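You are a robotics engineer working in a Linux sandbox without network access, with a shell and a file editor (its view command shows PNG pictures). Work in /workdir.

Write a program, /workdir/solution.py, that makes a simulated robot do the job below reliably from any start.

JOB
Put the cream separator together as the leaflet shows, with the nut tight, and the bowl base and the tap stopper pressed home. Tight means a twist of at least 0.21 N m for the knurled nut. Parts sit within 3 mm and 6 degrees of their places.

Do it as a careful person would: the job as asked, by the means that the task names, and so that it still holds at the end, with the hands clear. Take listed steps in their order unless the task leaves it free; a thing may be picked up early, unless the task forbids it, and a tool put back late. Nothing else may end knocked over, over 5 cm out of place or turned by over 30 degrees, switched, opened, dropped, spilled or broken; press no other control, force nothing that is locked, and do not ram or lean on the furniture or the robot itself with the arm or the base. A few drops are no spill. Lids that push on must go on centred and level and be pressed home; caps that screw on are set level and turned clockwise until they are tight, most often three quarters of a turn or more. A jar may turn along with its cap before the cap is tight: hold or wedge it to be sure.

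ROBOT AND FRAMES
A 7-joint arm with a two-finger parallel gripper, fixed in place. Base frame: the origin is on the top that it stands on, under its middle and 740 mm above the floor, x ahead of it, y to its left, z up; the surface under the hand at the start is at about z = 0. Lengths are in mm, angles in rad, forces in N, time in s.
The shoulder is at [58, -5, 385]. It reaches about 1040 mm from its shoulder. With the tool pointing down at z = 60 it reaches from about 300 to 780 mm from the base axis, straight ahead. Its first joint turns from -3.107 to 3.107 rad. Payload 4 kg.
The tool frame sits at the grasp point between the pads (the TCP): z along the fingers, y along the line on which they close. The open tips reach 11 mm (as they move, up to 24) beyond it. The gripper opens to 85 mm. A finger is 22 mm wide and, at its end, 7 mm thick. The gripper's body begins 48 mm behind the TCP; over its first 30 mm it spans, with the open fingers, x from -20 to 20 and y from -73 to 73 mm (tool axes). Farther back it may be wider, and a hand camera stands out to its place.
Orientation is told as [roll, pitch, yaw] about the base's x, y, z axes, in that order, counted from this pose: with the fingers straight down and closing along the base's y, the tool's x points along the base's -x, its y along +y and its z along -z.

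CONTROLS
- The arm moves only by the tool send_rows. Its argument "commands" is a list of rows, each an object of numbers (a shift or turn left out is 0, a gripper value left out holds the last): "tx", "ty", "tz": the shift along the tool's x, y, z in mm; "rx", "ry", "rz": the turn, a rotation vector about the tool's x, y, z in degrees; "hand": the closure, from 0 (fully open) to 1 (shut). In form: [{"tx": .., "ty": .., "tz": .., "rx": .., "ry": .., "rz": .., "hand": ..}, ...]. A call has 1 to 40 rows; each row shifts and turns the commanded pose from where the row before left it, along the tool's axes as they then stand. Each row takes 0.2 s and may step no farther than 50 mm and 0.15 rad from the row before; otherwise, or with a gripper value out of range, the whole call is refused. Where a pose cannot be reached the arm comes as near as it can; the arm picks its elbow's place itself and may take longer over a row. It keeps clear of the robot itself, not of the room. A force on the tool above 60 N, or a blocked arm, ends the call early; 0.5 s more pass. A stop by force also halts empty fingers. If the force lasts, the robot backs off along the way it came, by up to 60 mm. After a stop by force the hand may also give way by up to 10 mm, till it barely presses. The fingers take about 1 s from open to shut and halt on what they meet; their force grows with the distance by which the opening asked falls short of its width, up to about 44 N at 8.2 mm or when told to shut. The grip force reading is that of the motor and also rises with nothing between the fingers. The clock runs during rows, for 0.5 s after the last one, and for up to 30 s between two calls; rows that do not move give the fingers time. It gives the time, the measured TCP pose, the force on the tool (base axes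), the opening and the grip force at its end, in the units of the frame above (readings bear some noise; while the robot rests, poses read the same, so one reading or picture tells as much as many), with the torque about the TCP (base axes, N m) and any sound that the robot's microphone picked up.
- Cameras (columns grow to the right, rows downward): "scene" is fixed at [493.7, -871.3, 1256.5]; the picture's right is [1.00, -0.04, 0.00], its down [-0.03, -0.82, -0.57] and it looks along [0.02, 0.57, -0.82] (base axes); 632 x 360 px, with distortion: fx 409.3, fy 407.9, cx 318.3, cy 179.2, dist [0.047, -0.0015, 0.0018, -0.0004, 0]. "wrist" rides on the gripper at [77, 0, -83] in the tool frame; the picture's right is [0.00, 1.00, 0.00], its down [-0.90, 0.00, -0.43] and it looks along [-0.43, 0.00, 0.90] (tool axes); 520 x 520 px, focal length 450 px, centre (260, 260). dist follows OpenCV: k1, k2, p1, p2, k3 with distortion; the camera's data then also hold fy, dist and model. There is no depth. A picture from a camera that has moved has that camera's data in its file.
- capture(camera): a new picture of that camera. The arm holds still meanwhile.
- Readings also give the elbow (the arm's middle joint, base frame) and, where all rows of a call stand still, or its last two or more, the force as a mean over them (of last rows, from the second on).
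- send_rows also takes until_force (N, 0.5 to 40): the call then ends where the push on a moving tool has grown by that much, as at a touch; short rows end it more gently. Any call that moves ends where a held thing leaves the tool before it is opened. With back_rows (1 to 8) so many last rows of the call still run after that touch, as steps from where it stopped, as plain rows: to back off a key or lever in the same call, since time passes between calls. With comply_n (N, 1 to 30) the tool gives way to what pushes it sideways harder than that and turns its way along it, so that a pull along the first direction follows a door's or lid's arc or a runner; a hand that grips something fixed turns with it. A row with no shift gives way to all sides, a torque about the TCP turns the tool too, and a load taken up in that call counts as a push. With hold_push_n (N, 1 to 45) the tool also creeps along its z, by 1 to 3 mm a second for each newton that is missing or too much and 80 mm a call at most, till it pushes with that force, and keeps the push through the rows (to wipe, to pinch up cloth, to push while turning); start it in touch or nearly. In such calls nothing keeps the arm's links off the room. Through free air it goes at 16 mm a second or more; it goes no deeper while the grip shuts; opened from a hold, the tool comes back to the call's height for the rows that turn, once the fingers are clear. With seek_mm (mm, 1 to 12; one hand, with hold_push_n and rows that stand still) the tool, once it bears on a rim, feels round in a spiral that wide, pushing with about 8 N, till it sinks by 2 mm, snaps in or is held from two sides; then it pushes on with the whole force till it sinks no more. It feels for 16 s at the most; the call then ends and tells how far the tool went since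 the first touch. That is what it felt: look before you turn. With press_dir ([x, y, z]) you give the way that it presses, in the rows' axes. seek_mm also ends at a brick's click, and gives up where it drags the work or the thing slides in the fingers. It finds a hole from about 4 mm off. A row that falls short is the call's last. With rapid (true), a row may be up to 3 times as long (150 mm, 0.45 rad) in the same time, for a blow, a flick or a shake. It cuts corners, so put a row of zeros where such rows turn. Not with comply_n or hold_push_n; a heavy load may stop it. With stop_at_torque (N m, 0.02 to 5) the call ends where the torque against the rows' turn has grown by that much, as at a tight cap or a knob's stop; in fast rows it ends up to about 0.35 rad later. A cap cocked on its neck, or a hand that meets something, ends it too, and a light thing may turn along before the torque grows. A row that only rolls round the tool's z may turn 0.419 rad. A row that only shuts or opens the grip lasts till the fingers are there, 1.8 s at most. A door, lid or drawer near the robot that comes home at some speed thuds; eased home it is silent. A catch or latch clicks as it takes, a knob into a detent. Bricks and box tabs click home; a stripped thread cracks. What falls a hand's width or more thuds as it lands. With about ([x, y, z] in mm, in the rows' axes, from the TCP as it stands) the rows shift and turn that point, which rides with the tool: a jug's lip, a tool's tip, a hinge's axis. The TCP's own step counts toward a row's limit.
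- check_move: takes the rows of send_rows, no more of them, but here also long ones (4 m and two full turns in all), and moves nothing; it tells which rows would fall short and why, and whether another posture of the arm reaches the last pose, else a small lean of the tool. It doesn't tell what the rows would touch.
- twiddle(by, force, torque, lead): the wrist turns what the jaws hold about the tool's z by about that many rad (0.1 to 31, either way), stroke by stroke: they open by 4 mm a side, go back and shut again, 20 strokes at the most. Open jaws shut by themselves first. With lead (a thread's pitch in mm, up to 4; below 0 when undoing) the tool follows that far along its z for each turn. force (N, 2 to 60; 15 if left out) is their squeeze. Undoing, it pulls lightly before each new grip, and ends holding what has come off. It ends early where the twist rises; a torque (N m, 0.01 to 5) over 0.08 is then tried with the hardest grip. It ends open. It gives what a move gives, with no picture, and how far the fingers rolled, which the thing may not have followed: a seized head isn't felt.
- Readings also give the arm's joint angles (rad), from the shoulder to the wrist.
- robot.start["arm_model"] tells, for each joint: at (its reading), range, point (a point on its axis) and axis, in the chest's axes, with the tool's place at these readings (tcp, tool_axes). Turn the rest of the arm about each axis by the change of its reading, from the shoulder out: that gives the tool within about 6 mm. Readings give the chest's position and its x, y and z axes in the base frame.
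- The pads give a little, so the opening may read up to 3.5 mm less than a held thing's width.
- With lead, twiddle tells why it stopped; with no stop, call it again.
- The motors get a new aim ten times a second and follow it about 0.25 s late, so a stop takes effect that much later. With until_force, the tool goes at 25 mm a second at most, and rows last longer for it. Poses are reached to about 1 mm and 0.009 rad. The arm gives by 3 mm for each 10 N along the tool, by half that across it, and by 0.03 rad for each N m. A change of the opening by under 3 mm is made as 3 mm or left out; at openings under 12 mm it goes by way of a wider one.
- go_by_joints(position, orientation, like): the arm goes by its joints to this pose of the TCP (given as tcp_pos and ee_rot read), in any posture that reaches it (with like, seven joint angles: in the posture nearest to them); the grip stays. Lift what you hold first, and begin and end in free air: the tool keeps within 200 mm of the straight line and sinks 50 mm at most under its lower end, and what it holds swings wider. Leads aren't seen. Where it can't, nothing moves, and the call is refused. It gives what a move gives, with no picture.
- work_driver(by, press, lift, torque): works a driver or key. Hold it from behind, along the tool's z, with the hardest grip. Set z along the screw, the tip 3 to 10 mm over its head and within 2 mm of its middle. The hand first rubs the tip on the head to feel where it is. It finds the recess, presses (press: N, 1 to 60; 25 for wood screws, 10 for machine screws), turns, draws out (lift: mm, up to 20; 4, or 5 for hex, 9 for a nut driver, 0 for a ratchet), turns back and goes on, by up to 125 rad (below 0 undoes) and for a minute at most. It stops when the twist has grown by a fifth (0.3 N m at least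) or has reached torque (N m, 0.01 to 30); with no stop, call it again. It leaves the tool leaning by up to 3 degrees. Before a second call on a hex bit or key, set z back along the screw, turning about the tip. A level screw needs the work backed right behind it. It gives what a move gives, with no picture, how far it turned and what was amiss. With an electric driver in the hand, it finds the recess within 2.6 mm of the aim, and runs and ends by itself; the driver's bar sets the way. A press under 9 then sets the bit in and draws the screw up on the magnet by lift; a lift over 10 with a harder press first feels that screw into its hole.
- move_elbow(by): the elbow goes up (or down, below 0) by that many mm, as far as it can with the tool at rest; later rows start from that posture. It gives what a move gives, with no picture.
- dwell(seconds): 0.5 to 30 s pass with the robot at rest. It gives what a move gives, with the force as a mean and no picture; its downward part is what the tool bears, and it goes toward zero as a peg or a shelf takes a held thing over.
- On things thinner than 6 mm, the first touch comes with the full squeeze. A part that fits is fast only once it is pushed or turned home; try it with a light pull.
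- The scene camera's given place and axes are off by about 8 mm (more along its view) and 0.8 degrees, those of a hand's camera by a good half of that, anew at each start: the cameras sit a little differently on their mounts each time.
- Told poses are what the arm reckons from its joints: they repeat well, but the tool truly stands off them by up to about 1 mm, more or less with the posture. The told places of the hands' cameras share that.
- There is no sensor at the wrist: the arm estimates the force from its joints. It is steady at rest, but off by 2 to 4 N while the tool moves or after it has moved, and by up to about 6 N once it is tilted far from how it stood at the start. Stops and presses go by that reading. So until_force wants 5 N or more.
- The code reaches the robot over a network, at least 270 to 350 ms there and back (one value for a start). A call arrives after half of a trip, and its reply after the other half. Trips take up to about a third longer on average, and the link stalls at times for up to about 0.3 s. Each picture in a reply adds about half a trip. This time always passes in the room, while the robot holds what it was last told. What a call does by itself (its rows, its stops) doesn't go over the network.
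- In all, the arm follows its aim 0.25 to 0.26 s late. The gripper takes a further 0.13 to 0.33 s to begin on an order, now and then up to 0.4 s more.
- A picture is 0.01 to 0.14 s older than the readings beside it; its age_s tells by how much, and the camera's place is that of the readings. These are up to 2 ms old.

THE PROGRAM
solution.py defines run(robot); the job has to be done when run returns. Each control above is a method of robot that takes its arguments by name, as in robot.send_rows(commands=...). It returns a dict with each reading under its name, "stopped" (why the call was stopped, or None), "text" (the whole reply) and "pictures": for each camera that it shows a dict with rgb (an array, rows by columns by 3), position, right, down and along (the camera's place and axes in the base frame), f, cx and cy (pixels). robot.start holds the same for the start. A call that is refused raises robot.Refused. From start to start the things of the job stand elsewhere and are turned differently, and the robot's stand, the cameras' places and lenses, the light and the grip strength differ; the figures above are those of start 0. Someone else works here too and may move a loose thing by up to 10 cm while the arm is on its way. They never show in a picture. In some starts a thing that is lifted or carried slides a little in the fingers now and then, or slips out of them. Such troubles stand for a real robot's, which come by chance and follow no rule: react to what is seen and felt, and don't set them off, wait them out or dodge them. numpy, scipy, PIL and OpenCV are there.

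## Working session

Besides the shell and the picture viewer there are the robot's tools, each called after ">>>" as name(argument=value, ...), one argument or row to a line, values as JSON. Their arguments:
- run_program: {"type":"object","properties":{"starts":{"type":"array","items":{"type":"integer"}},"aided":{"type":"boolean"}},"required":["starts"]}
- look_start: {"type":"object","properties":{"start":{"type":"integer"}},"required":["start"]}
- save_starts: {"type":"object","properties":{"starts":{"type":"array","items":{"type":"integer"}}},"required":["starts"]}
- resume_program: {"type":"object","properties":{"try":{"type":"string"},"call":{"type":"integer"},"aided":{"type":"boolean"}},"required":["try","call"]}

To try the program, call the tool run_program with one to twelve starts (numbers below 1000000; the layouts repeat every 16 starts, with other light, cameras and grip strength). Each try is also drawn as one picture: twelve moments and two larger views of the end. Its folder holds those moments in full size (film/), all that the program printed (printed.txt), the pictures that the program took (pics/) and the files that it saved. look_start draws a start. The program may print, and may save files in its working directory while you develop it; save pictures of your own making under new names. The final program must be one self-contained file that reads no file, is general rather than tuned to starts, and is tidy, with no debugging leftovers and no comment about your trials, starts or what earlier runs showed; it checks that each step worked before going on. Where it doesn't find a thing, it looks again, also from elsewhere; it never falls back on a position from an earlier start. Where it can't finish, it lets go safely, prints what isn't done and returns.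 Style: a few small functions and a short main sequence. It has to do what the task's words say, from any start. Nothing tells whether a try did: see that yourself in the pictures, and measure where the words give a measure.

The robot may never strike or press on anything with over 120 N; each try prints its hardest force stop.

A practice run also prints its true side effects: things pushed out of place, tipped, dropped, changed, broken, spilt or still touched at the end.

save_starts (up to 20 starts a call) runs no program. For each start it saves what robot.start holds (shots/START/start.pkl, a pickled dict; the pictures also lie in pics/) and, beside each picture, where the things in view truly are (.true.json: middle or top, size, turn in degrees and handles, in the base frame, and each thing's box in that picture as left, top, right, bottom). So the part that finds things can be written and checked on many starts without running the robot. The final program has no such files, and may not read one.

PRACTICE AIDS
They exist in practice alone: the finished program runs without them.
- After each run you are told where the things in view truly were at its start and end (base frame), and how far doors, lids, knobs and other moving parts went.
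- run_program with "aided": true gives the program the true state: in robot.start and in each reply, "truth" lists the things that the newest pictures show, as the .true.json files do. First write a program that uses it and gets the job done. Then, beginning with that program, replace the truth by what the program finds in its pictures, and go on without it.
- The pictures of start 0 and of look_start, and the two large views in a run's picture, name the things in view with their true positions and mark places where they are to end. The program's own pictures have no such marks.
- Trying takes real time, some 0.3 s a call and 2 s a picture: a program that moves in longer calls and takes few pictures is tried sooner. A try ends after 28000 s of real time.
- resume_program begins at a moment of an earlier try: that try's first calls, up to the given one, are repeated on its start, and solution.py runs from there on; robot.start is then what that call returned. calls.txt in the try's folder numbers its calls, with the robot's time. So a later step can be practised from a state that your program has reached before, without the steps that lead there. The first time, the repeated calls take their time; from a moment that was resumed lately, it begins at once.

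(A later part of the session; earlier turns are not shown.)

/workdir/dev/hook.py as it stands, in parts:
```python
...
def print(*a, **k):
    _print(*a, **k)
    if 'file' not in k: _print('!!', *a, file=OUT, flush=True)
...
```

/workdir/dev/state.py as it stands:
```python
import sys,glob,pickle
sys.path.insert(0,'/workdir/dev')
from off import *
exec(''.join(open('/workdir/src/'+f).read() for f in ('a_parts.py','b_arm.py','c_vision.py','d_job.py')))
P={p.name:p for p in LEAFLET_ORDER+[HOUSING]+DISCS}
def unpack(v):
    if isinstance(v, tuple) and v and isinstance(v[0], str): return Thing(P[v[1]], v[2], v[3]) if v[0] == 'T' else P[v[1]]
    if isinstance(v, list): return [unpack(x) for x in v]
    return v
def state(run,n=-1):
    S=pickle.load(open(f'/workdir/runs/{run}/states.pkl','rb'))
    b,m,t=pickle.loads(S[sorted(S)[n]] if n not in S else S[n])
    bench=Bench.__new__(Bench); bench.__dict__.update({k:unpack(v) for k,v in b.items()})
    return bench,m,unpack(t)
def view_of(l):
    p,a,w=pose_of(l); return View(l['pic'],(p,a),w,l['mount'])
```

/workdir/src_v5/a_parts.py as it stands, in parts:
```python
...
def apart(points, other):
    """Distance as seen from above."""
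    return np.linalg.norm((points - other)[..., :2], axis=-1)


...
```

```bash
cd /workdir && ls dev tmp | head -120; cat dev/build.sh; cat dev/hook.py; cat dev/multi.py; cat dev/restate.py; cat tmp/k.py
```

```text
dev:
ba.py
build.sh
core.py
exp0.py
exp0_full.py
exp1.py
hook.py
kin.py
lib0.py
lib1.py
log.sh
meas.py
multi.py
off.py
pp.sh
restate.py
sheet.py
show.py
state.py
sub.py
survey0.py
surveys.py
vis.py

tmp:
P.pkl
a.png
a.py
a0.txt
a1.txt
b.png
b.py
c.png
c.py
c2.py
cal0.npy
cal0_cc.npy
cal0_ct.npy
cal0_tc.npy
cal0_tt.npy
cases.pkl
cases.py
d.png
d.py
e.py
f.py
final_v5.py
finder.py
g.py
h.py
i.py
j.py
k.py
k0.txt
l.py
leaf0.png
leaf1.png
leaf2.png
leaf3.png
leaf4.png
leaf5.png
leaf6.png
o0
o1
o1.txt
o2
o2.txt
q.py
s.png
s1.png
s78.png
sc0.png
sc1.png
sol_bak.py
t.py
tints.pkl
wr.png
cd /workdir
cat src/a_parts.py src/b_arm.py src/c_vision.py src/d_job.py > solution.py
[ "$1" = final ] && exit
cat dev/hook.py >> solution.py
[ -n "$FAULTS" ] && echo "FAULTS = $FAULTS" >> solution.py
[ -n "$STOP" ] && echo "STOP = $STOP" >> solution.py
if [ -n "$1" ]; then python3 - "$1" "$2" >> solution.py <<'P'
import sys,pickle,glob
S=pickle.load(open(sorted(glob.glob(f'runs/{sys.argv[1]}*/states.pkl'))[0],'rb'))
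b,m,t=pickle.loads(S[int(sys.argv[2])])
if 'socket' in b:
    r=b['rack']; b['pegs']=r[r[:,3]==14,:3]
print('RESUME =',repr(pickle.dumps((b,m,t))))
P
fi
python3 -c "import solution"; rm -f dev.txt


# ---------------- development hook
import pickle, time, sys, traceback
np.set_printoptions(precision=1, suppress=True, linewidth=200)
LOG = []; OUT = open('dev.txt', 'w'); T0 = time.time()
def dbg(*a):
    print(*a, file=OUT, flush=True)
class Spy:
    def __init__(s, r): s.r = r; s.start = r.start; s.Refused = r.Refused; s.n = 0; s.truth = None; s.clock = 0; s.drop = None; s.fallen = None; s.told = set()
    def __getattr__(s, k):
        def f(**kw):
            fault = False
            if k == 'send_rows' and s.drop is not None:
                rows = kw['commands']
                if s.drop < len(rows):
                    rows = [dict(x) for x in rows[:s.drop + 4]]; rows[s.drop]['hand'] = max(0, 1 - (JOB.arm.opening + 8) / 85)
                    s.r.send_rows(commands=rows); s.n += 1; s.drop = None; fault = True
                    kw = dict(commands=[{'hand': float(1 - JOB.arm.asked / 85)}])
                else: s.drop -= len(rows)
            try: r = getattr(s.r, k)(**kw)
            except s.Refused as e: dbg(f"    REFUSED {k} {e}"); raise
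            s.n += 1
            if fault:
                r['stopped'] = 'FAULT'; s.fallen = JOB.held.part.name
            if k == 'capture' and s.fallen:
                T = [x for x in (r.get('truth') or []) if x['name'] == s.fallen and (x['centre'][2] != 27 or x['tilt'])]
                for x in T:
                    m = f"    fell: {x['name']} {np.round(x['centre'])} tilt {x['tilt']}"
                    if m not in s.told and (s.fallen != 'bowl disc' or x['tilt'] or np.hypot(*(np.array(x['centre']) - JOB.bench.housing.foot)[:2]) > 5 and abs(x['centre'][2] - 27) > .6): dbg(m); s.told.add(m)
            if k == 'send_rows' and 'hand' in kw['commands'][0] and not fault and (JOB.arm.asked or 85) < 84 and kw['commands'][0]['hand'] > 1 - JOB.arm.asked / 85 and sys._getframe(2).f_code.co_name == 'pick': s.fallen = None
            pass; s.clock = r.get('clock', s.clock)
            if k == 'capture':
                s.truth = r.get('truth'); s.pic = r['pictures'].get('wrist')
            if k == 'send_rows' and 'left the' in str(r.get('stopped')): s.fallen = JOB.todo[0].name
            if k != 'capture' and (r.get('stopped') or k != 'send_rows') or r.get('heard'):
                why = str(r.get('stopped')).replace('the force on the tool changed by as much as was asked', 'force').split('; the commanded')[0]
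                dbg(f"    #{s.n} {k[:4]} {[b for a,b in kw.items() if a!='commands']} p={r.get('tcp_pos')} F={r.get('ft_force')} w={r.get('gripper_width')} {r.get('heard') or ''} {r.get('fingers rolled','')} {r['joint angles'] if k == 'go_by_joints' else ''} {why[:150]}")
            return r
        return f
_look = Eye.look
def look(s):
    v = _look(s); who = sys._getframe(1).f_code.co_name
    LOG.append(dict(name=who + ' ' + (JOB.todo[0].name if JOB.todo else ''), pic=dict(SPY.pic), r={k: v for k, v in s.arm.reply.items() if k not in ('pictures', 'text')}, truth=SPY.truth, mount=s.mount, call=SPY.n))
    LOG[-1]['pic']['rgb'] = cv2.imencode('.png', SPY.pic['rgb'])[1]
    return v
Eye.look = look
QS = []
_fit = fit
def fit(*a):
    r = _fit(*a); QS.append(r); return r
def _sight(name, n):
    f = getattr(Eye, name)
    def g(s, guess, *a):
        QS.clear(); t = None
        try:
            t = f(s, guess, *a); return t
        finally:
            best = max(QS, key=lambda r: r.merit); u = t or best.thing; tr = ''
            c = u.place(UP * u.part.height / 2) + (u.axes[:, 0] * 29 if u.part.tube else 0)
            T = [x for x in (SPY.truth or []) if x['name'] == u.part.name]
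            if T:
                x = min(T, key=lambda x: np.linalg.norm(c - x['centre'])); tr = f"err {c - x['centre']} tilt {x['tilt']}"
                if u.part.tube: tr += f" yaw {np.degrees(wrap(angle_of(u.axes[:,0]) - np.radians(x['yaw'] + 90))):.1f}"
            dbg(f"  [{len(LOG)-1}] #{SPY.n} {name[6:] or 'loose'}{'' if t else ' NONE'} q={QS[0].quality:.2f}/{best.quality:.2f} d={u.grip_point - guess.grip_point} turn={np.degrees(turn_of(u.axes @ guess.axes.T))} at={u.foot} {tr}")
            for l in LOG[-n:]: l.update(part=u.part.name, guess=(guess.foot, guess.axes), seen=(u.foot, u.axes), q=best.quality, kind=name)
    setattr(Eye, name, g)
for _n, _k in (('sight', 1), ('sight_held', 1), ('sight_askew', 3), ('sight_seated', 2)): _sight(_n, _k)
def _wrap(name, show):
    f = getattr(Job, name)
    def g(s, *a, **k):
        r = f(s, *a, **k); m = show(s, r, *a)
        if m: dbg(m)
        return r
    setattr(Job, name, g)
_wrap('pick', lambda s, r, p: f"  picked cost={p.cost:.1f} swing={wrap(p.grasp[0]-bearing(p.thing.foot)):.2f} lean={p.grasp[1]:.2f} side={p.grasp[2]} hold={p.thing.part.hold[1]} w={s.arm.opening}" + (f" goal={p.goal.middle} tilt={p.goal.tilt:.2f} fall={p.goal.bottom:.0f}" if apart(p.goal.foot, s.bench.housing.foot) > 20 else ""))
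_wrap('lower', lambda s, r, g: f"  lowered {'ok' if r else 'FAILED'} swing={wrap(tool_angles(s.arm.axes)[0]-bearing(s.arm.point)):.2f} lean={tool_angles(s.arm.axes)[1]:.2f} dz={s.arm.point[2]-carrying(s.held, g)[0][2]:.1f} miss={(s.held.carried_to(s.arm.pose).foot-g.foot)[:2]}")
_find_things = find_things
def find_things(views, parts, housing, pegs=(), lost=None):
    r = _find_things(views, parts, housing, pegs, lost)
    dbg(f"loose {len(r)}/{len(parts)} " + ' '.join(f"{t.part.name[-8:]}{t.foot.round().astype(int)}{f'/{np.degrees(t.tilt):.0f}' if t.tilt > .003 else ''}" for t in r if len(parts) == 19 or parts[0].name[-4:] == t.part.name[-4:])); return r
_wrap('take_stock', lambda s, r: f"housing {s.bench.housing.foot} front {np.degrees(angle_of(s.bench.housing.axes[:,0])):.0f} mount {s.eye.mount*[1,1,1,1e3,1e3,1e3]}")
_seat = Job.seat
def seat(s, part):
    dbg(f"== {part.name} #{SPY.n} t={SPY.clock} real={time.time()-T0:.0f} cpu={time.process_time():.0f}")
    if part in (STOPPER,) and 'truth' in SPY.start: SPY.capture(camera='scene')
    STATES[SPY.n] = pickle.dumps(({k: _pack(v) for k, v in s.bench.__dict__.items()}, s.eye.mount, _pack(s.todo)))
    return _seat(s, part)
Job.seat = seat
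STATES = {}
def _pack(v):
    if isinstance(v, Thing): return ('T', v.part.name, v.foot, v.axes)
    if isinstance(v, Part): return ('P', v.name)
    if isinstance(v, list): return [_pack(x) for x in v]
    return v
def _unpack(v):
    P = {p.name: p for p in LEAFLET_ORDER + [HOUSING, UPTURNED_DISC]}
    if isinstance(v, tuple) and v and isinstance(v[0], str): return Thing(P[v[1]], v[2], v[3]) if v[0] == 'T' else P[v[1]]
    if isinstance(v, list): return [_unpack(x) for x in v]
    return v
_init = Job.__init__
def init(s, r):
    global JOB; JOB = s; _init(s, r)
Job.__init__ = init
FAULTS = 0
_travel = Job.travel
DROPPED = set()
def travel(s, point, axes, clearance=45, step=40):
    key = len(s.todo)
    if FAULTS and s.arm.load is not None and key not in DROPPED:
        DROPPED.add(key); rng = np.random.default_rng(int(abs(SPY.start['tcp_pos'][1] * 10 + s.bench.pegs[-1][0] * 100)) + key)
        if rng.random() < (FAULTS if s.held.part is not DISC else FAULTS / 2):
            R = [s.arm.aim, *s.bench.route(s.arm.aim, (point, axes), clearance)]
            n = sum(len(between(a, b, 20 if i == 0 else step)) for i, (a, b) in enumerate(zip(R, R[1:])))
            SPY.drop = int(rng.integers(max(n - 3, 1)))
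    c = max(crowding(p, 60, s.bench.leaflet) for p in poses_along(s.bench.route(s.arm.aim, (point, axes), clearance)))
    if c > 0.05: dbg(f"    leaflet {c:.2f} {sys._getframe(1).f_code.co_name} {s.arm.aim[0]} -> {point}")
    try: _travel(s, point, axes, clearance, step)
    finally: SPY.drop = None
Job.travel = travel
_move = Arm.move
def move(s, point, axes=None, step=40):
    try: _move(s, point, axes, step)
    except Trouble as t:
        if 'get where' in str(t): dbg(f"    short: {point} at {s.point} q={np.round(s.reply['joint angles'],2).tolist()} {s.reply['text'][:200]}")
        raise
Arm.move = move
_print = print
def print(*a, **k):
    _print(*a, **k)
    if 'file' not in k: _print('!!', *a, file=OUT, flush=True)
_run = run
RESUME = None; STOP = 99
def run(robot):
    global SPY, LEAFLET_ORDER
    SPY = Spy(robot)
    if RESUME:
        bench, mount, todo = pickle.loads(RESUME)
        bench = {k: _unpack(v) for k, v in bench.items()}; todo = _unpack(todo)
        def take_stock(s):
            s.bench = Bench.__new__(Bench); s.bench.__dict__.update(bench); s.eye.mount = mount; s.todo = list(todo)
        Job.take_stock = take_stock
        LEAFLET_ORDER = list(todo)[:STOP]
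    try:
        _run(SPY)
    finally:
        dbg(f"end #{SPY.n} t={SPY.clock} real={time.time()-T0:.0f} cpu={time.process_time():.0f}")
        pickle.dump(LOG, open('log.pkl', 'wb')); pickle.dump(STATES, open('states.pkl', 'wb'))
"""multi.py run:call[:stop] ... -> solution.py that resumes the right state by the clock"""
import sys,pickle,subprocess
subprocess.run(['bash','dev/build.sh'])
out={}
for a in sys.argv[1:]:
    run,call,*stop=a.split(':'); call=int(call)
    S=pickle.load(open(f'runs/{run}/states.pkl','rb')); b,m,t=pickle.loads(S[max(k for k in S if k<=call)])
    if (b['rack'][:,3]==14).any():
        import numpy as np
        r=b['rack']; pegs=r[r[:,3]==14,:3]; pegs=pegs[pegs[:,2]<10]*[1,1,0]; a=np.arange(12)*np.pi/6
        posts=np.vstack([np.c_[p[0]+12*np.cos(a),p[1]+12*np.sin(a),0*a+z,0*a+3] for p in pegs for z in (12,18,24,30)])
        b['pegs']=pegs; b['rack']=np.r_[r[r[:,3]!=14],posts]
    clock=[float(l.split()[1]) for l in open(f'runs/{run}/calls.txt') if l.split()[0]==str(call)][0]
    out[clock]=(pickle.dumps((b,m,t)),int(stop[0]) if stop else 1); print(run,call,clock,t[0])
open('solution.py','a').write(f'''CASES = {out!r}
_run2 = run
def run(robot):
    global RESUME, STOP
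    RESUME, STOP = CASES[min(CASES, key=lambda c: abs(c - robot.start['clock']))]
    _run2(robot)
''')
"""restate.py RUN [index of part in leaflet order] -> states.pkl rebuilt from the pictures of a clean run"""
import sys,json,os; sys.path.insert(0,'/workdir/dev')
from state import *
def pics(run):
    fs=sorted(glob.glob(f'/workdir/runs/{run}/pics/*_wrist.json'),key=lambda f:int(os.path.basename(f).split('_')[0]))[1:]
    calls=[int(l.split()[0]) for l in open(f'/workdir/runs/{run}/calls.txt') if 'capture' in l]
    assert len(fs)==len(calls),(len(fs),len(calls))
    return dict(zip(calls,fs))
CAM=np.column_stack([[0,1,0],[-0.9013,0,-0.4333],[-0.4333,0,0.9013]])
def view_from(f,mount,opening=85):
    p=json.load(open(f)); p['rgb']=cv2.imread(f[:-4]+'png')[...,::-1].copy()
    A=Rotation.from_matrix(np.column_stack([p['right'],p['down'],p['along']])@CAM.T).as_matrix()
    v=View(p,(np.array(p['position'])-A@CAMERA_AT,A),opening,mount); v.pose=(np.array(p['position'])-A@CAMERA_AT,A); v.rgb=p['rgb']
    return v
def pack(v):
    if isinstance(v, Thing): return ('T', v.part.name, v.foot, v.axes)
    if isinstance(v, Part): return ('P', v.name)
    if isinstance(v, list): return [pack(x) for x in v]
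    return v
if __name__=='__main__':
    run=sys.argv[1]; k=int(sys.argv[2]) if len(sys.argv)>2 else 18
    it=iter(pics(run).values())
    class A:
        is_wound=False; aim=(0*UP,UPRIGHT); load=None; opening=85
        def __getattr__(s,k): return lambda *a,**k: True
    job=Job.__new__(Job); job.arm=A(); job.eye=Eye(None,job.arm); job.todo=list(LEAFLET_ORDER)
    job.eye.look=lambda: view_from(next(it),job.eye.mount)
    job.take_stock(); b=job.bench
    print(run,b.housing.foot,job.eye.mount,len(b.loose))
    for part in LEAFLET_ORDER[:k]:
        b.take(part); b.stack.append(b.seat(part))
    pickle.dump({0:pickle.dumps(({n:pack(v) for n,v in b.__dict__.items()},job.eye.mount,pack(LEAFLET_ORDER[k:])))},open(f'/workdir/runs/{run}/states.pkl','wb'))
import sys; sys.path.insert(0,'/workdir/dev')
from restate import *
np.set_printoptions(precision=0,suppress=True)
def table(h):
    t = h.place(lattice(np.arange(-270, 320, 2.5), span(620, 2.5), [0])) * [1, 1, 0]
    return t[(apart(t, SHOULDER) > 160) & (apart(t, h.foot) > 75)][::2]
def rep(name,V,b,mask=True):
    for v in V:
        for s in [t.body for t in b.stack]+[b.leaflet]: v.hide(s[:,:3])
    t0=time.time(); r=find_stopper(V,table(b.housing)); print(name,[(t.middle,np.degrees([t.tilt,angle_of(t.axes[:,2])])) for t in r],round(time.time()-t0),flush=True)
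if sys.argv[1]=='0':
    run='056_start73'; b,m,t=state(run,0); F=pics(run)
    for cs in (range(694,709,2),range(731,746,2),range(768,783,2),range(805,820,2),range(842,857,2),range(879,894,2)):
        rep('73',[view_from(F[c],m) for c in cs],b)
    for s in (61,67,72):
        run=f'053_start{s}'; b,m,t=state(run,-1); L=load('/workdir/runs/'+run)
        idx=[i for i,l in enumerate(L) if l['name']=='look_down_on tap stopper']
        for k in range(0,min(len(idx),16),8): rep(s,[view_of(L[i]) for i in idx[k:k+8]],b)
else:
    for s in range(61,73):
        run=f'053_start{s}'; b,m,t=state(run,0); L=load('/workdir/runs/'+run)
        idx=[i for i,l in enumerate(L) if l['name']=='look_down_on bowl base' and l['mount'].any()][:8]
        V=[view_of(L[i]) for i in idx]; T=table(b.housing)
        for v in V: v.remount(m)
        for th in b.loose:
            if th.part is not STOPPER and th.part.radius>11: T=T[apart(T,th.foot)>th.part.radius+5]
        r=find_stopper(V,T); print(s,[(t.middle,np.degrees([t.tilt,angle_of(t.axes[:,2])])) for t in r])
        b,m,t=state(run,-1); tank=b.stack[-1]
        idx=[i for i,l in enumerate(L) if l.get('kind')=='sight_seated' and l['part']=='milk tank'][-2:]
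        G=lattice(span(60,2),span(60,2),[10]); print('  empty tank',find_stopper([view_of(L[i]) for i in idx],tank.place(G[apart(G,0)<60])),flush=True)
```

```bash
cd /workdir && cp tmp/final_v5.py solution.py && cat tmp/k0.txt | cut -c1-260; diff src_v5/c_vision.py src/c_vision.py; cat dev/state.py; cat dev/sub.py
```

```text
     [423.  49.  10.] 0.62/304 [914. 432.  10.] 0.44/302 [867. 478.   8.] 0.42/292 [969. 435.  12.] 0.27/166 [ 354. -404.    8.] 0.38/131 [1035.  347.   18.] 0.34/136
73 [(array([423.,  49.,  10.]), array([ 86., -92.]))] 6
     [422.  49.  12.] 0.67/130 [862. 497.  11.] 0.47/135 [1019.  326.    8.] 0.27/172
73 [(array([422.,  49.,  12.]), array([ 85., -92.]))] 5
     [423.  49.   9.] 0.64/339 [915. 431.  10.] 0.40/300 [860. 486.   7.] 0.50/228 [1018.  326.    8.] 0.30/333 [870. 555.   8.] 0.31/133
73 [(array([423.,  49.,   9.]), array([ 86., -92.]))] 4
     [423.  49.  10.] 0.68/258 [973. 448.   7.] 0.23/139 [997. 343.  10.] 0.28/131
73 [(array([423.,  49.,  10.]), array([ 86., -92.]))] 5
     [423.  50.  10.] 0.64/248 [1038.  348.   12.] 0.36/254 [863. 485.   9.] 0.30/135 [925. 438.   7.] 0.33/215
73 [(array([423.,  50.,  10.]), array([ 86., -92.]))] 5
     [423.  50.  11.] 0.65/360 [925. 448.  16.] 0.24/302 [866. 489.  16.] 0.40/289 [863. 528.  16.] 0.18/195 [986. 339.   9.] 0.17/226 [1036.  347.   18.] 0.30/172
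73 [(array([423.,  50.,  11.]), array([ 86., -92.]))] 6
     [ 212. -355.    6.] 0.60/131 [859. 484.  12.] 0.44/285 [909. 435.  12.] 0.42/289 [970. 432.   8.] 0.22/166
61 [(array([859., 484.,  12.]), array([ 89., 136.]))] 7
     [ 214. -356.   17.] 0.52/260 [866. 487.  17.] 0.23/117 [997. 344.   5.] 0.30/130 [1023.  326.    8.] 0.15/173 [1029.  304.   17.] 0.31/140 [ 298. -409.    9.] 0.41/246
61 [(array([ 214., -356.,   17.]), array([80., 32.]))] 7
     [ 423. -205.   17.] 0.62/267 [861. 485.   9.] 0.49/260 [916. 430.  10.] 0.44/302 [973. 433.  16.] 0.25/167 [ 408. -158.    7.] 0.18/528
67 [(array([ 423., -205.,   17.]), array([ 85., 140.]))] 6
     [ 422. -206.   17.] 0.73/406 [869. 490.  13.] 0.46/126 [1022.  326.    8.] 0.21/172 [ 276. -382.   12.] 0.33/244 [178. 113.  17.] 0.21/128 [ 420. -167.   10.] 0.22/428
67 [(array([ 422., -206.,   17.]), array([ 85., 139.]))] 6
     [ 398. -100.    9.] 0.70/412 [860. 485.   8.] 0.48/253 [915. 430.  10.] 0.45/301 [964. 442.  12.] 0.27/167 [ 356. -424.   13.] 0.26/130 [ 330. -435.    8.] 0.37/130
72 [(array([ 398., -100.,    9.]), array([ 86., 100.]))] 7
30c30
<         rgb = cv2.GaussianBlur(picture["rgb"].astype(np.float32), (0, 0), 0.8)
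---
>         self.rgb = rgb = cv2.GaussianBlur(picture["rgb"].astype(np.float32), (0, 0), 0.8)
36,38c36,40
<             hull = cv2.convexHull(self.pixels(pose[0] + block @ pose[1].T).astype(np.int32))
<             cv2.fillConvexPoly(self.clear, hull, 0)
<         self.edges = np.nonzero(cv2.Canny(rgb.astype(np.uint8), 25, 60, L2gradient=True) * self.clear)
---
>             self.hide(pose[0] + block @ pose[1].T)
> 
>     def hide(self, points):
>         """Leaves out what a solid with these corners covers."""
>         cv2.fillConvexPoly(self.clear, cv2.convexHull(self.pixels(points).astype(np.int32)), 0)
272,275c274,277
< def lying_stopper(head, heading, slope=0.08):
<     """The stopper on its side, with its head resting on the table."""
<     axes = turn(UP * heading) @ turn([0, np.pi / 2 - slope, 0])
<     return Thing(STOPPER, at_height(head, 11) - STOPPER.hold[1] * axes[:, 2], axes)
---
> def lying_stopper(ground, heading):
>     """The stopper on its side, with its head resting on that point."""
>     axes = turn(UP * heading) @ turn([0, np.pi / 2 - 0.08, 0])
>     return Thing(STOPPER, ground + UP * 11 - STOPPER.hold[1] * axes[:, 2], axes)
278,285c280,287
< def find_stopper(views, feet):
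<     """The stopper, which lies on its side as a dark shape on a lighter ground."""
<     shade = colours_at(views, feet + UP * 12)[:, 1]
<     heads = feet[(shade > 0) & (shade < np.median(shade[shade > 0]) - 0.45)] + UP * 12
<     inside = np.r_[lattice([0], [-6, 6], [0]), lattice([-60, -45, -30, -15, 0], [0], [0])]
<     outside = np.r_[lattice([-55, -38, -20], [-12, 12], [0]), lattice([0], [-17, 17], [0]), [[15, 0, 0]]]
<     best = 0.25, None
<     for angle in np.radians(range(0, 360, 6)) if len(heads) else ():
---
> def dark_rods(views, ground):
>     """Poses in which the lying stopper would be a dark shape on a lighter ground, the likeliest first."""
>     shade = colours_at(views, ground + UP * 12)[:, 1]
>     spots = ground[(shade > 0) & (shade < np.median(shade[shade > 0]) - 0.45)]
>     inside = np.r_[lattice([0], [-6, 6], [12]), lattice([-60, -45, -30, -15, 0], [0], [12])]
>     outside = np.r_[lattice([-55, -38, -20], [-12, 12], [12]), lattice([0], [-17, 17], [12]), [[15, 0, 12]]]
>     ranked = []
>     for angle in np.radians(range(0, 360, 6)) if len(spots) else ():
287,290c289,302
<         dark, light = (colours_at(views, heads[:, None] + p @ spin.T)[..., 1] for p in (inside, outside))
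<         score = np.sort(light)[:, 1:5].mean(1) - np.sort(np.where(dark > 0, dark, 9))[:, -3:].mean(1)
<         best = max(best, (score.max(), lying_stopper(heads[score.argmax()], angle)), key=lambda option: option[0])
<     return [] if best[1] is None else [best[1]]
---
>         dark, light = (colours_at(views, spots[:, None] + p @ spin.T)[..., 1] for p in (inside, outside))
>         scores = np.sort(light)[:, 1:5].mean(1) - np.sort(np.where(dark > 0, dark, 9))[:, -3:].mean(1)
>         ranked += [(scores[i], lying_stopper(spots[i], angle)) for i in np.argsort(-scores)[:10] if scores[i] > 0.15]
>     return [thing for _, thing in sorted(ranked, key=lambda pair: -pair[0])]
> 
> 
> def find_stopper(views, ground):
>     """The dark rod whose edges suit the stopper best, if any does."""
>     shifts = lattice(span(10, 1), span(10, 1), [0, 4, 8])
>     fits = [locate([rod.moved(0, turn(UP * a), rod.middle) for a in (0, -0.08, 0.08)], views, shifts, 2, 0.06)
>             for rod in spaced(dark_rods(views, ground), 40, 6)]
>     print('    ', ' '.join(f"{s.thing.middle} {s.quality:.2f}/{s.due}" for s in fits))
>     fits = [seen for seen in fits if seen.quality > STOPPER.least]
>     return [max(fits, key=lambda seen: seen.merit).thing] if fits else []
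304,305c316,318
<     facing = np.arctan2(*view.slopes[view.edges].T[1::-1]) / 2
<     rays = np.column_stack([(np.transpose(view.edges[::-1]) - view.middle) / view.focal, np.ones(len(facing))])
---
>     edges = np.nonzero(cv2.Canny(view.rgb.astype(np.uint8), 25, 60, L2gradient=True) * view.clear)
>     facing = np.arctan2(*view.slopes[edges].T[1::-1]) / 2
>     rays = np.column_stack([(np.transpose(edges[::-1]) - view.middle) / view.focal, np.ones(len(facing))])
import sys,glob,pickle
sys.path.insert(0,'/workdir/dev')
from off import *
exec(''.join(open('/workdir/src/'+f).read() for f in ('a_parts.py','b_arm.py','c_vision.py','d_job.py')))
P={p.name:p for p in LEAFLET_ORDER+[HOUSING]+DISCS}
def unpack(v):
    if isinstance(v, tuple) and v and isinstance(v[0], str): return Thing(P[v[1]], v[2], v[3]) if v[0] == 'T' else P[v[1]]
    if isinstance(v, list): return [unpack(x) for x in v]
    return v
def state(run,n=-1):
    S=pickle.load(open(f'/workdir/runs/{run}/states.pkl','rb'))
    b,m,t=pickle.loads(S[sorted(S)[n]] if n not in S else S[n])
    bench=Bench.__new__(Bench); bench.__dict__.update({k:unpack(v) for k,v in b.items()})
    return bench,m,unpack(t)
def view_of(l):
    p,a,w=pose_of(l); return View(l['pic'],(p,a),w,l['mount'])
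def sub(f, *pairs):
    s=open('/workdir/src/'+f).read()
    for a,b in pairs:
        assert s.count(a)==1,(f,s.count(a),a)
        s=s.replace(a,b)
    open('/workdir/src/'+f,'w').write(s)
def between(f,a,b,new):
    s=open('/workdir/src/'+f).read()
    i=s.index(a); j=s.index(b,i+1) if b else len(s)
    open('/workdir/src/'+f,'w').write(s[:i]+new+s[j:])
```

```bash
cd /workdir && grep -h "picked cost" runs/05[0-5]*/dev.txt | sed 's/.*cost=\([0-9.]*\).*/\1/' | sort -n | awk '{a[NR]=$1} END{print NR, a[int(NR*.5)], a[int(NR*.9)], a[int(NR*.99)], a[NR]}'; grep "picked cost=[0-9][0-9]" runs/0[45]*/dev.txt | cut -c1-170 | head -30
cat > tmp/a.py <<'E'
import sys; sys.path.insert(0,'/workdir/dev')
from state import *
for s in range(61,73):
    b,m,t=state(f'053_start{s}',0)
    d=sorted((round(float(apart(x.middle,b.housing.foot))),x.part.name) for x in b.loose)
    print(s,d[:3])
E
python3 tmp/a.py; sed -n 675,696p runs/056_start73/calls.txt | cut -c1-200
```

```text
245 1.9 13.6 34.1 34.9
runs/040_start32/dev.txt:  picked cost=34.1 swing=1.82 lean=0.85 side=1 hold=4 w=5.7
runs/040_start33/dev.txt:  picked cost=35.2 swing=1.80 lean=0.85 side=1 hold=4 w=5.6
runs/040_start33/dev.txt:  picked cost=23.5 swing=0.39 lean=0 side=1 hold=2 w=58.0
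runs/040_start33/dev.txt:  picked cost=15.0 swing=0.50 lean=0 side=1 hold=2 w=58.0
runs/040_start35/dev.txt:  picked cost=33.9 swing=-1.45 lean=0.85 side=-1 hold=4 w=5.5
runs/040_start35/dev.txt:  picked cost=22.8 swing=0.36 lean=0 side=1 hold=2 w=58.1
runs/040_start35/dev.txt:  picked cost=12.6 swing=0.29 lean=0 side=1 hold=2 w=58.1
runs/040_start36/dev.txt:  picked cost=34.2 swing=1.77 lean=0.85 side=1 hold=4 w=5.5
runs/040_start36/dev.txt:  picked cost=22.6 swing=0.37 lean=0 side=1 hold=2 w=58.0
runs/040_start36/dev.txt:  picked cost=12.3 swing=0.46 lean=0 side=1 hold=2 w=58.0
runs/040_start37/dev.txt:  picked cost=34.0 swing=1.78 lean=0.85 side=1 hold=4 w=5.6
runs/040_start37/dev.txt:  picked cost=22.5 swing=0.37 lean=0 side=1 hold=2 w=58.0
runs/040_start37/dev.txt:  picked cost=12.0 swing=0.47 lean=0 side=1 hold=2 w=58.0
runs/040_start38/dev.txt:  picked cost=34.7 swing=1.81 lean=0.85 side=1 hold=4 w=5.5
runs/040_start38/dev.txt:  picked cost=22.9 swing=0.38 lean=0 side=1 hold=2 w=58.0
runs/040_start38/dev.txt:  picked cost=13.2 swing=0.48 lean=0 side=1 hold=2 w=58.0
runs/040_start38/dev.txt:  picked cost=13.2 swing=0.53 lean=0 side=1 hold=2 w=58.0
runs/040_start40/dev.txt:  picked cost=33.3 swing=1.79 lean=0.85 side=1 hold=4 w=5.2
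runs/040_start40/dev.txt:  picked cost=22.1 swing=0.40 lean=0 side=1 hold=2 w=58.0
runs/040_start40/dev.txt:  picked cost=11.4 swing=0.50 lean=0 side=1 hold=2 w=58.0
runs/040_start40/dev.txt:  picked cost=11.4 swing=0.50 lean=0 side=1 hold=2 w=59.2
runs/040_start41/dev.txt:  picked cost=34.1 swing=-1.37 lean=0.85 side=-1 hold=4 w=5.5
runs/040_start44/dev.txt:  picked cost=32.8 swing=1.73 lean=0.85 side=1 hold=4 w=5.6
runs/040_start44/dev.txt:  picked cost=21.5 swing=0.31 lean=0 side=1 hold=2 w=58.0
runs/040_start44/dev.txt:  picked cost=16.6 swing=-1.73 lean=0 side=1 hold=2 w=58.0
runs/040_start45/dev.txt:  picked cost=34.4 swing=1.84 lean=0.85 side=1 hold=4 w=5.5
runs/040_start45/dev.txt:  picked cost=22.9 swing=0.42 lean=0 side=1 hold=2 w=58.1
runs/040_start45/dev.txt:  picked cost=13.3 swing=0.53 lean=0 side=1 hold=2 w=58.1
runs/040_start47/dev.txt:  picked cost=33.6 swing=1.77 lean=0.85 side=1 hold=4 w=5.7
runs/040_start47/dev.txt:  picked cost=22.0 swing=0.36 lean=0 side=1 hold=2 w=58.0
61 [(103, 'milk distributor'), (125, 'float chamber'), (136, 'milk spout')]
62 [(169, 'milk spout'), (171, 'milk distributor'), (182, 'float chamber')]
63 [(125, 'knurled nut'), (131, 'float chamber'), (159, 'milk distributor')]
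64 [(106, 'milk distributor'), (122, 'bowl hood'), (123, 'milk spout')]
65 [(117, 'knurled nut'), (136, 'milk distributor'), (150, 'float chamber')]
66 [(110, 'knurled nut'), (130, 'milk distributor'), (162, 'float chamber')]
67 [(91, 'knurled nut'), (127, 'float chamber'), (169, 'milk distributor')]
68 [(108, 'knurled nut'), (130, 'float chamber'), (152, 'milk spout')]
69 [(84, 'knurled nut'), (132, 'milk distributor'), (176, 'float chamber')]
70 [(100, 'knurled nut'), (133, 'milk distributor'), (188, 'bowl base')]
71 [(105, 'milk distributor'), (137, 'float chamber'), (160, 'knurled nut')]
72 [(122, 'milk distributor'), (123, 'float chamber'), (161, 'milk spout')]
675 1385.9 s send_rows
676 1388.6 s send_rows
677 1390.0 s send_rows
678 1391.8 s send_rows
679 1395.0 s send_rows
680 1397.0 s send_rows
681 1398.3 s send_rows
682 1399.5 s send_rows
683 1399.8 s capture
684 1402.1 s send_rows
685 1402.4 s capture
686 1406.0 s send_rows
687 1408.0 s send_rows
688 1408.3 s capture
689 1410.6 s send_rows
690 1410.9 s capture
691 1413.3 s send_rows
692 1415.7 s send_rows
693 1418.8 s send_rows
694 1419.1 s capture
695 1421.8 s send_rows
696 1422.2 s capture
```

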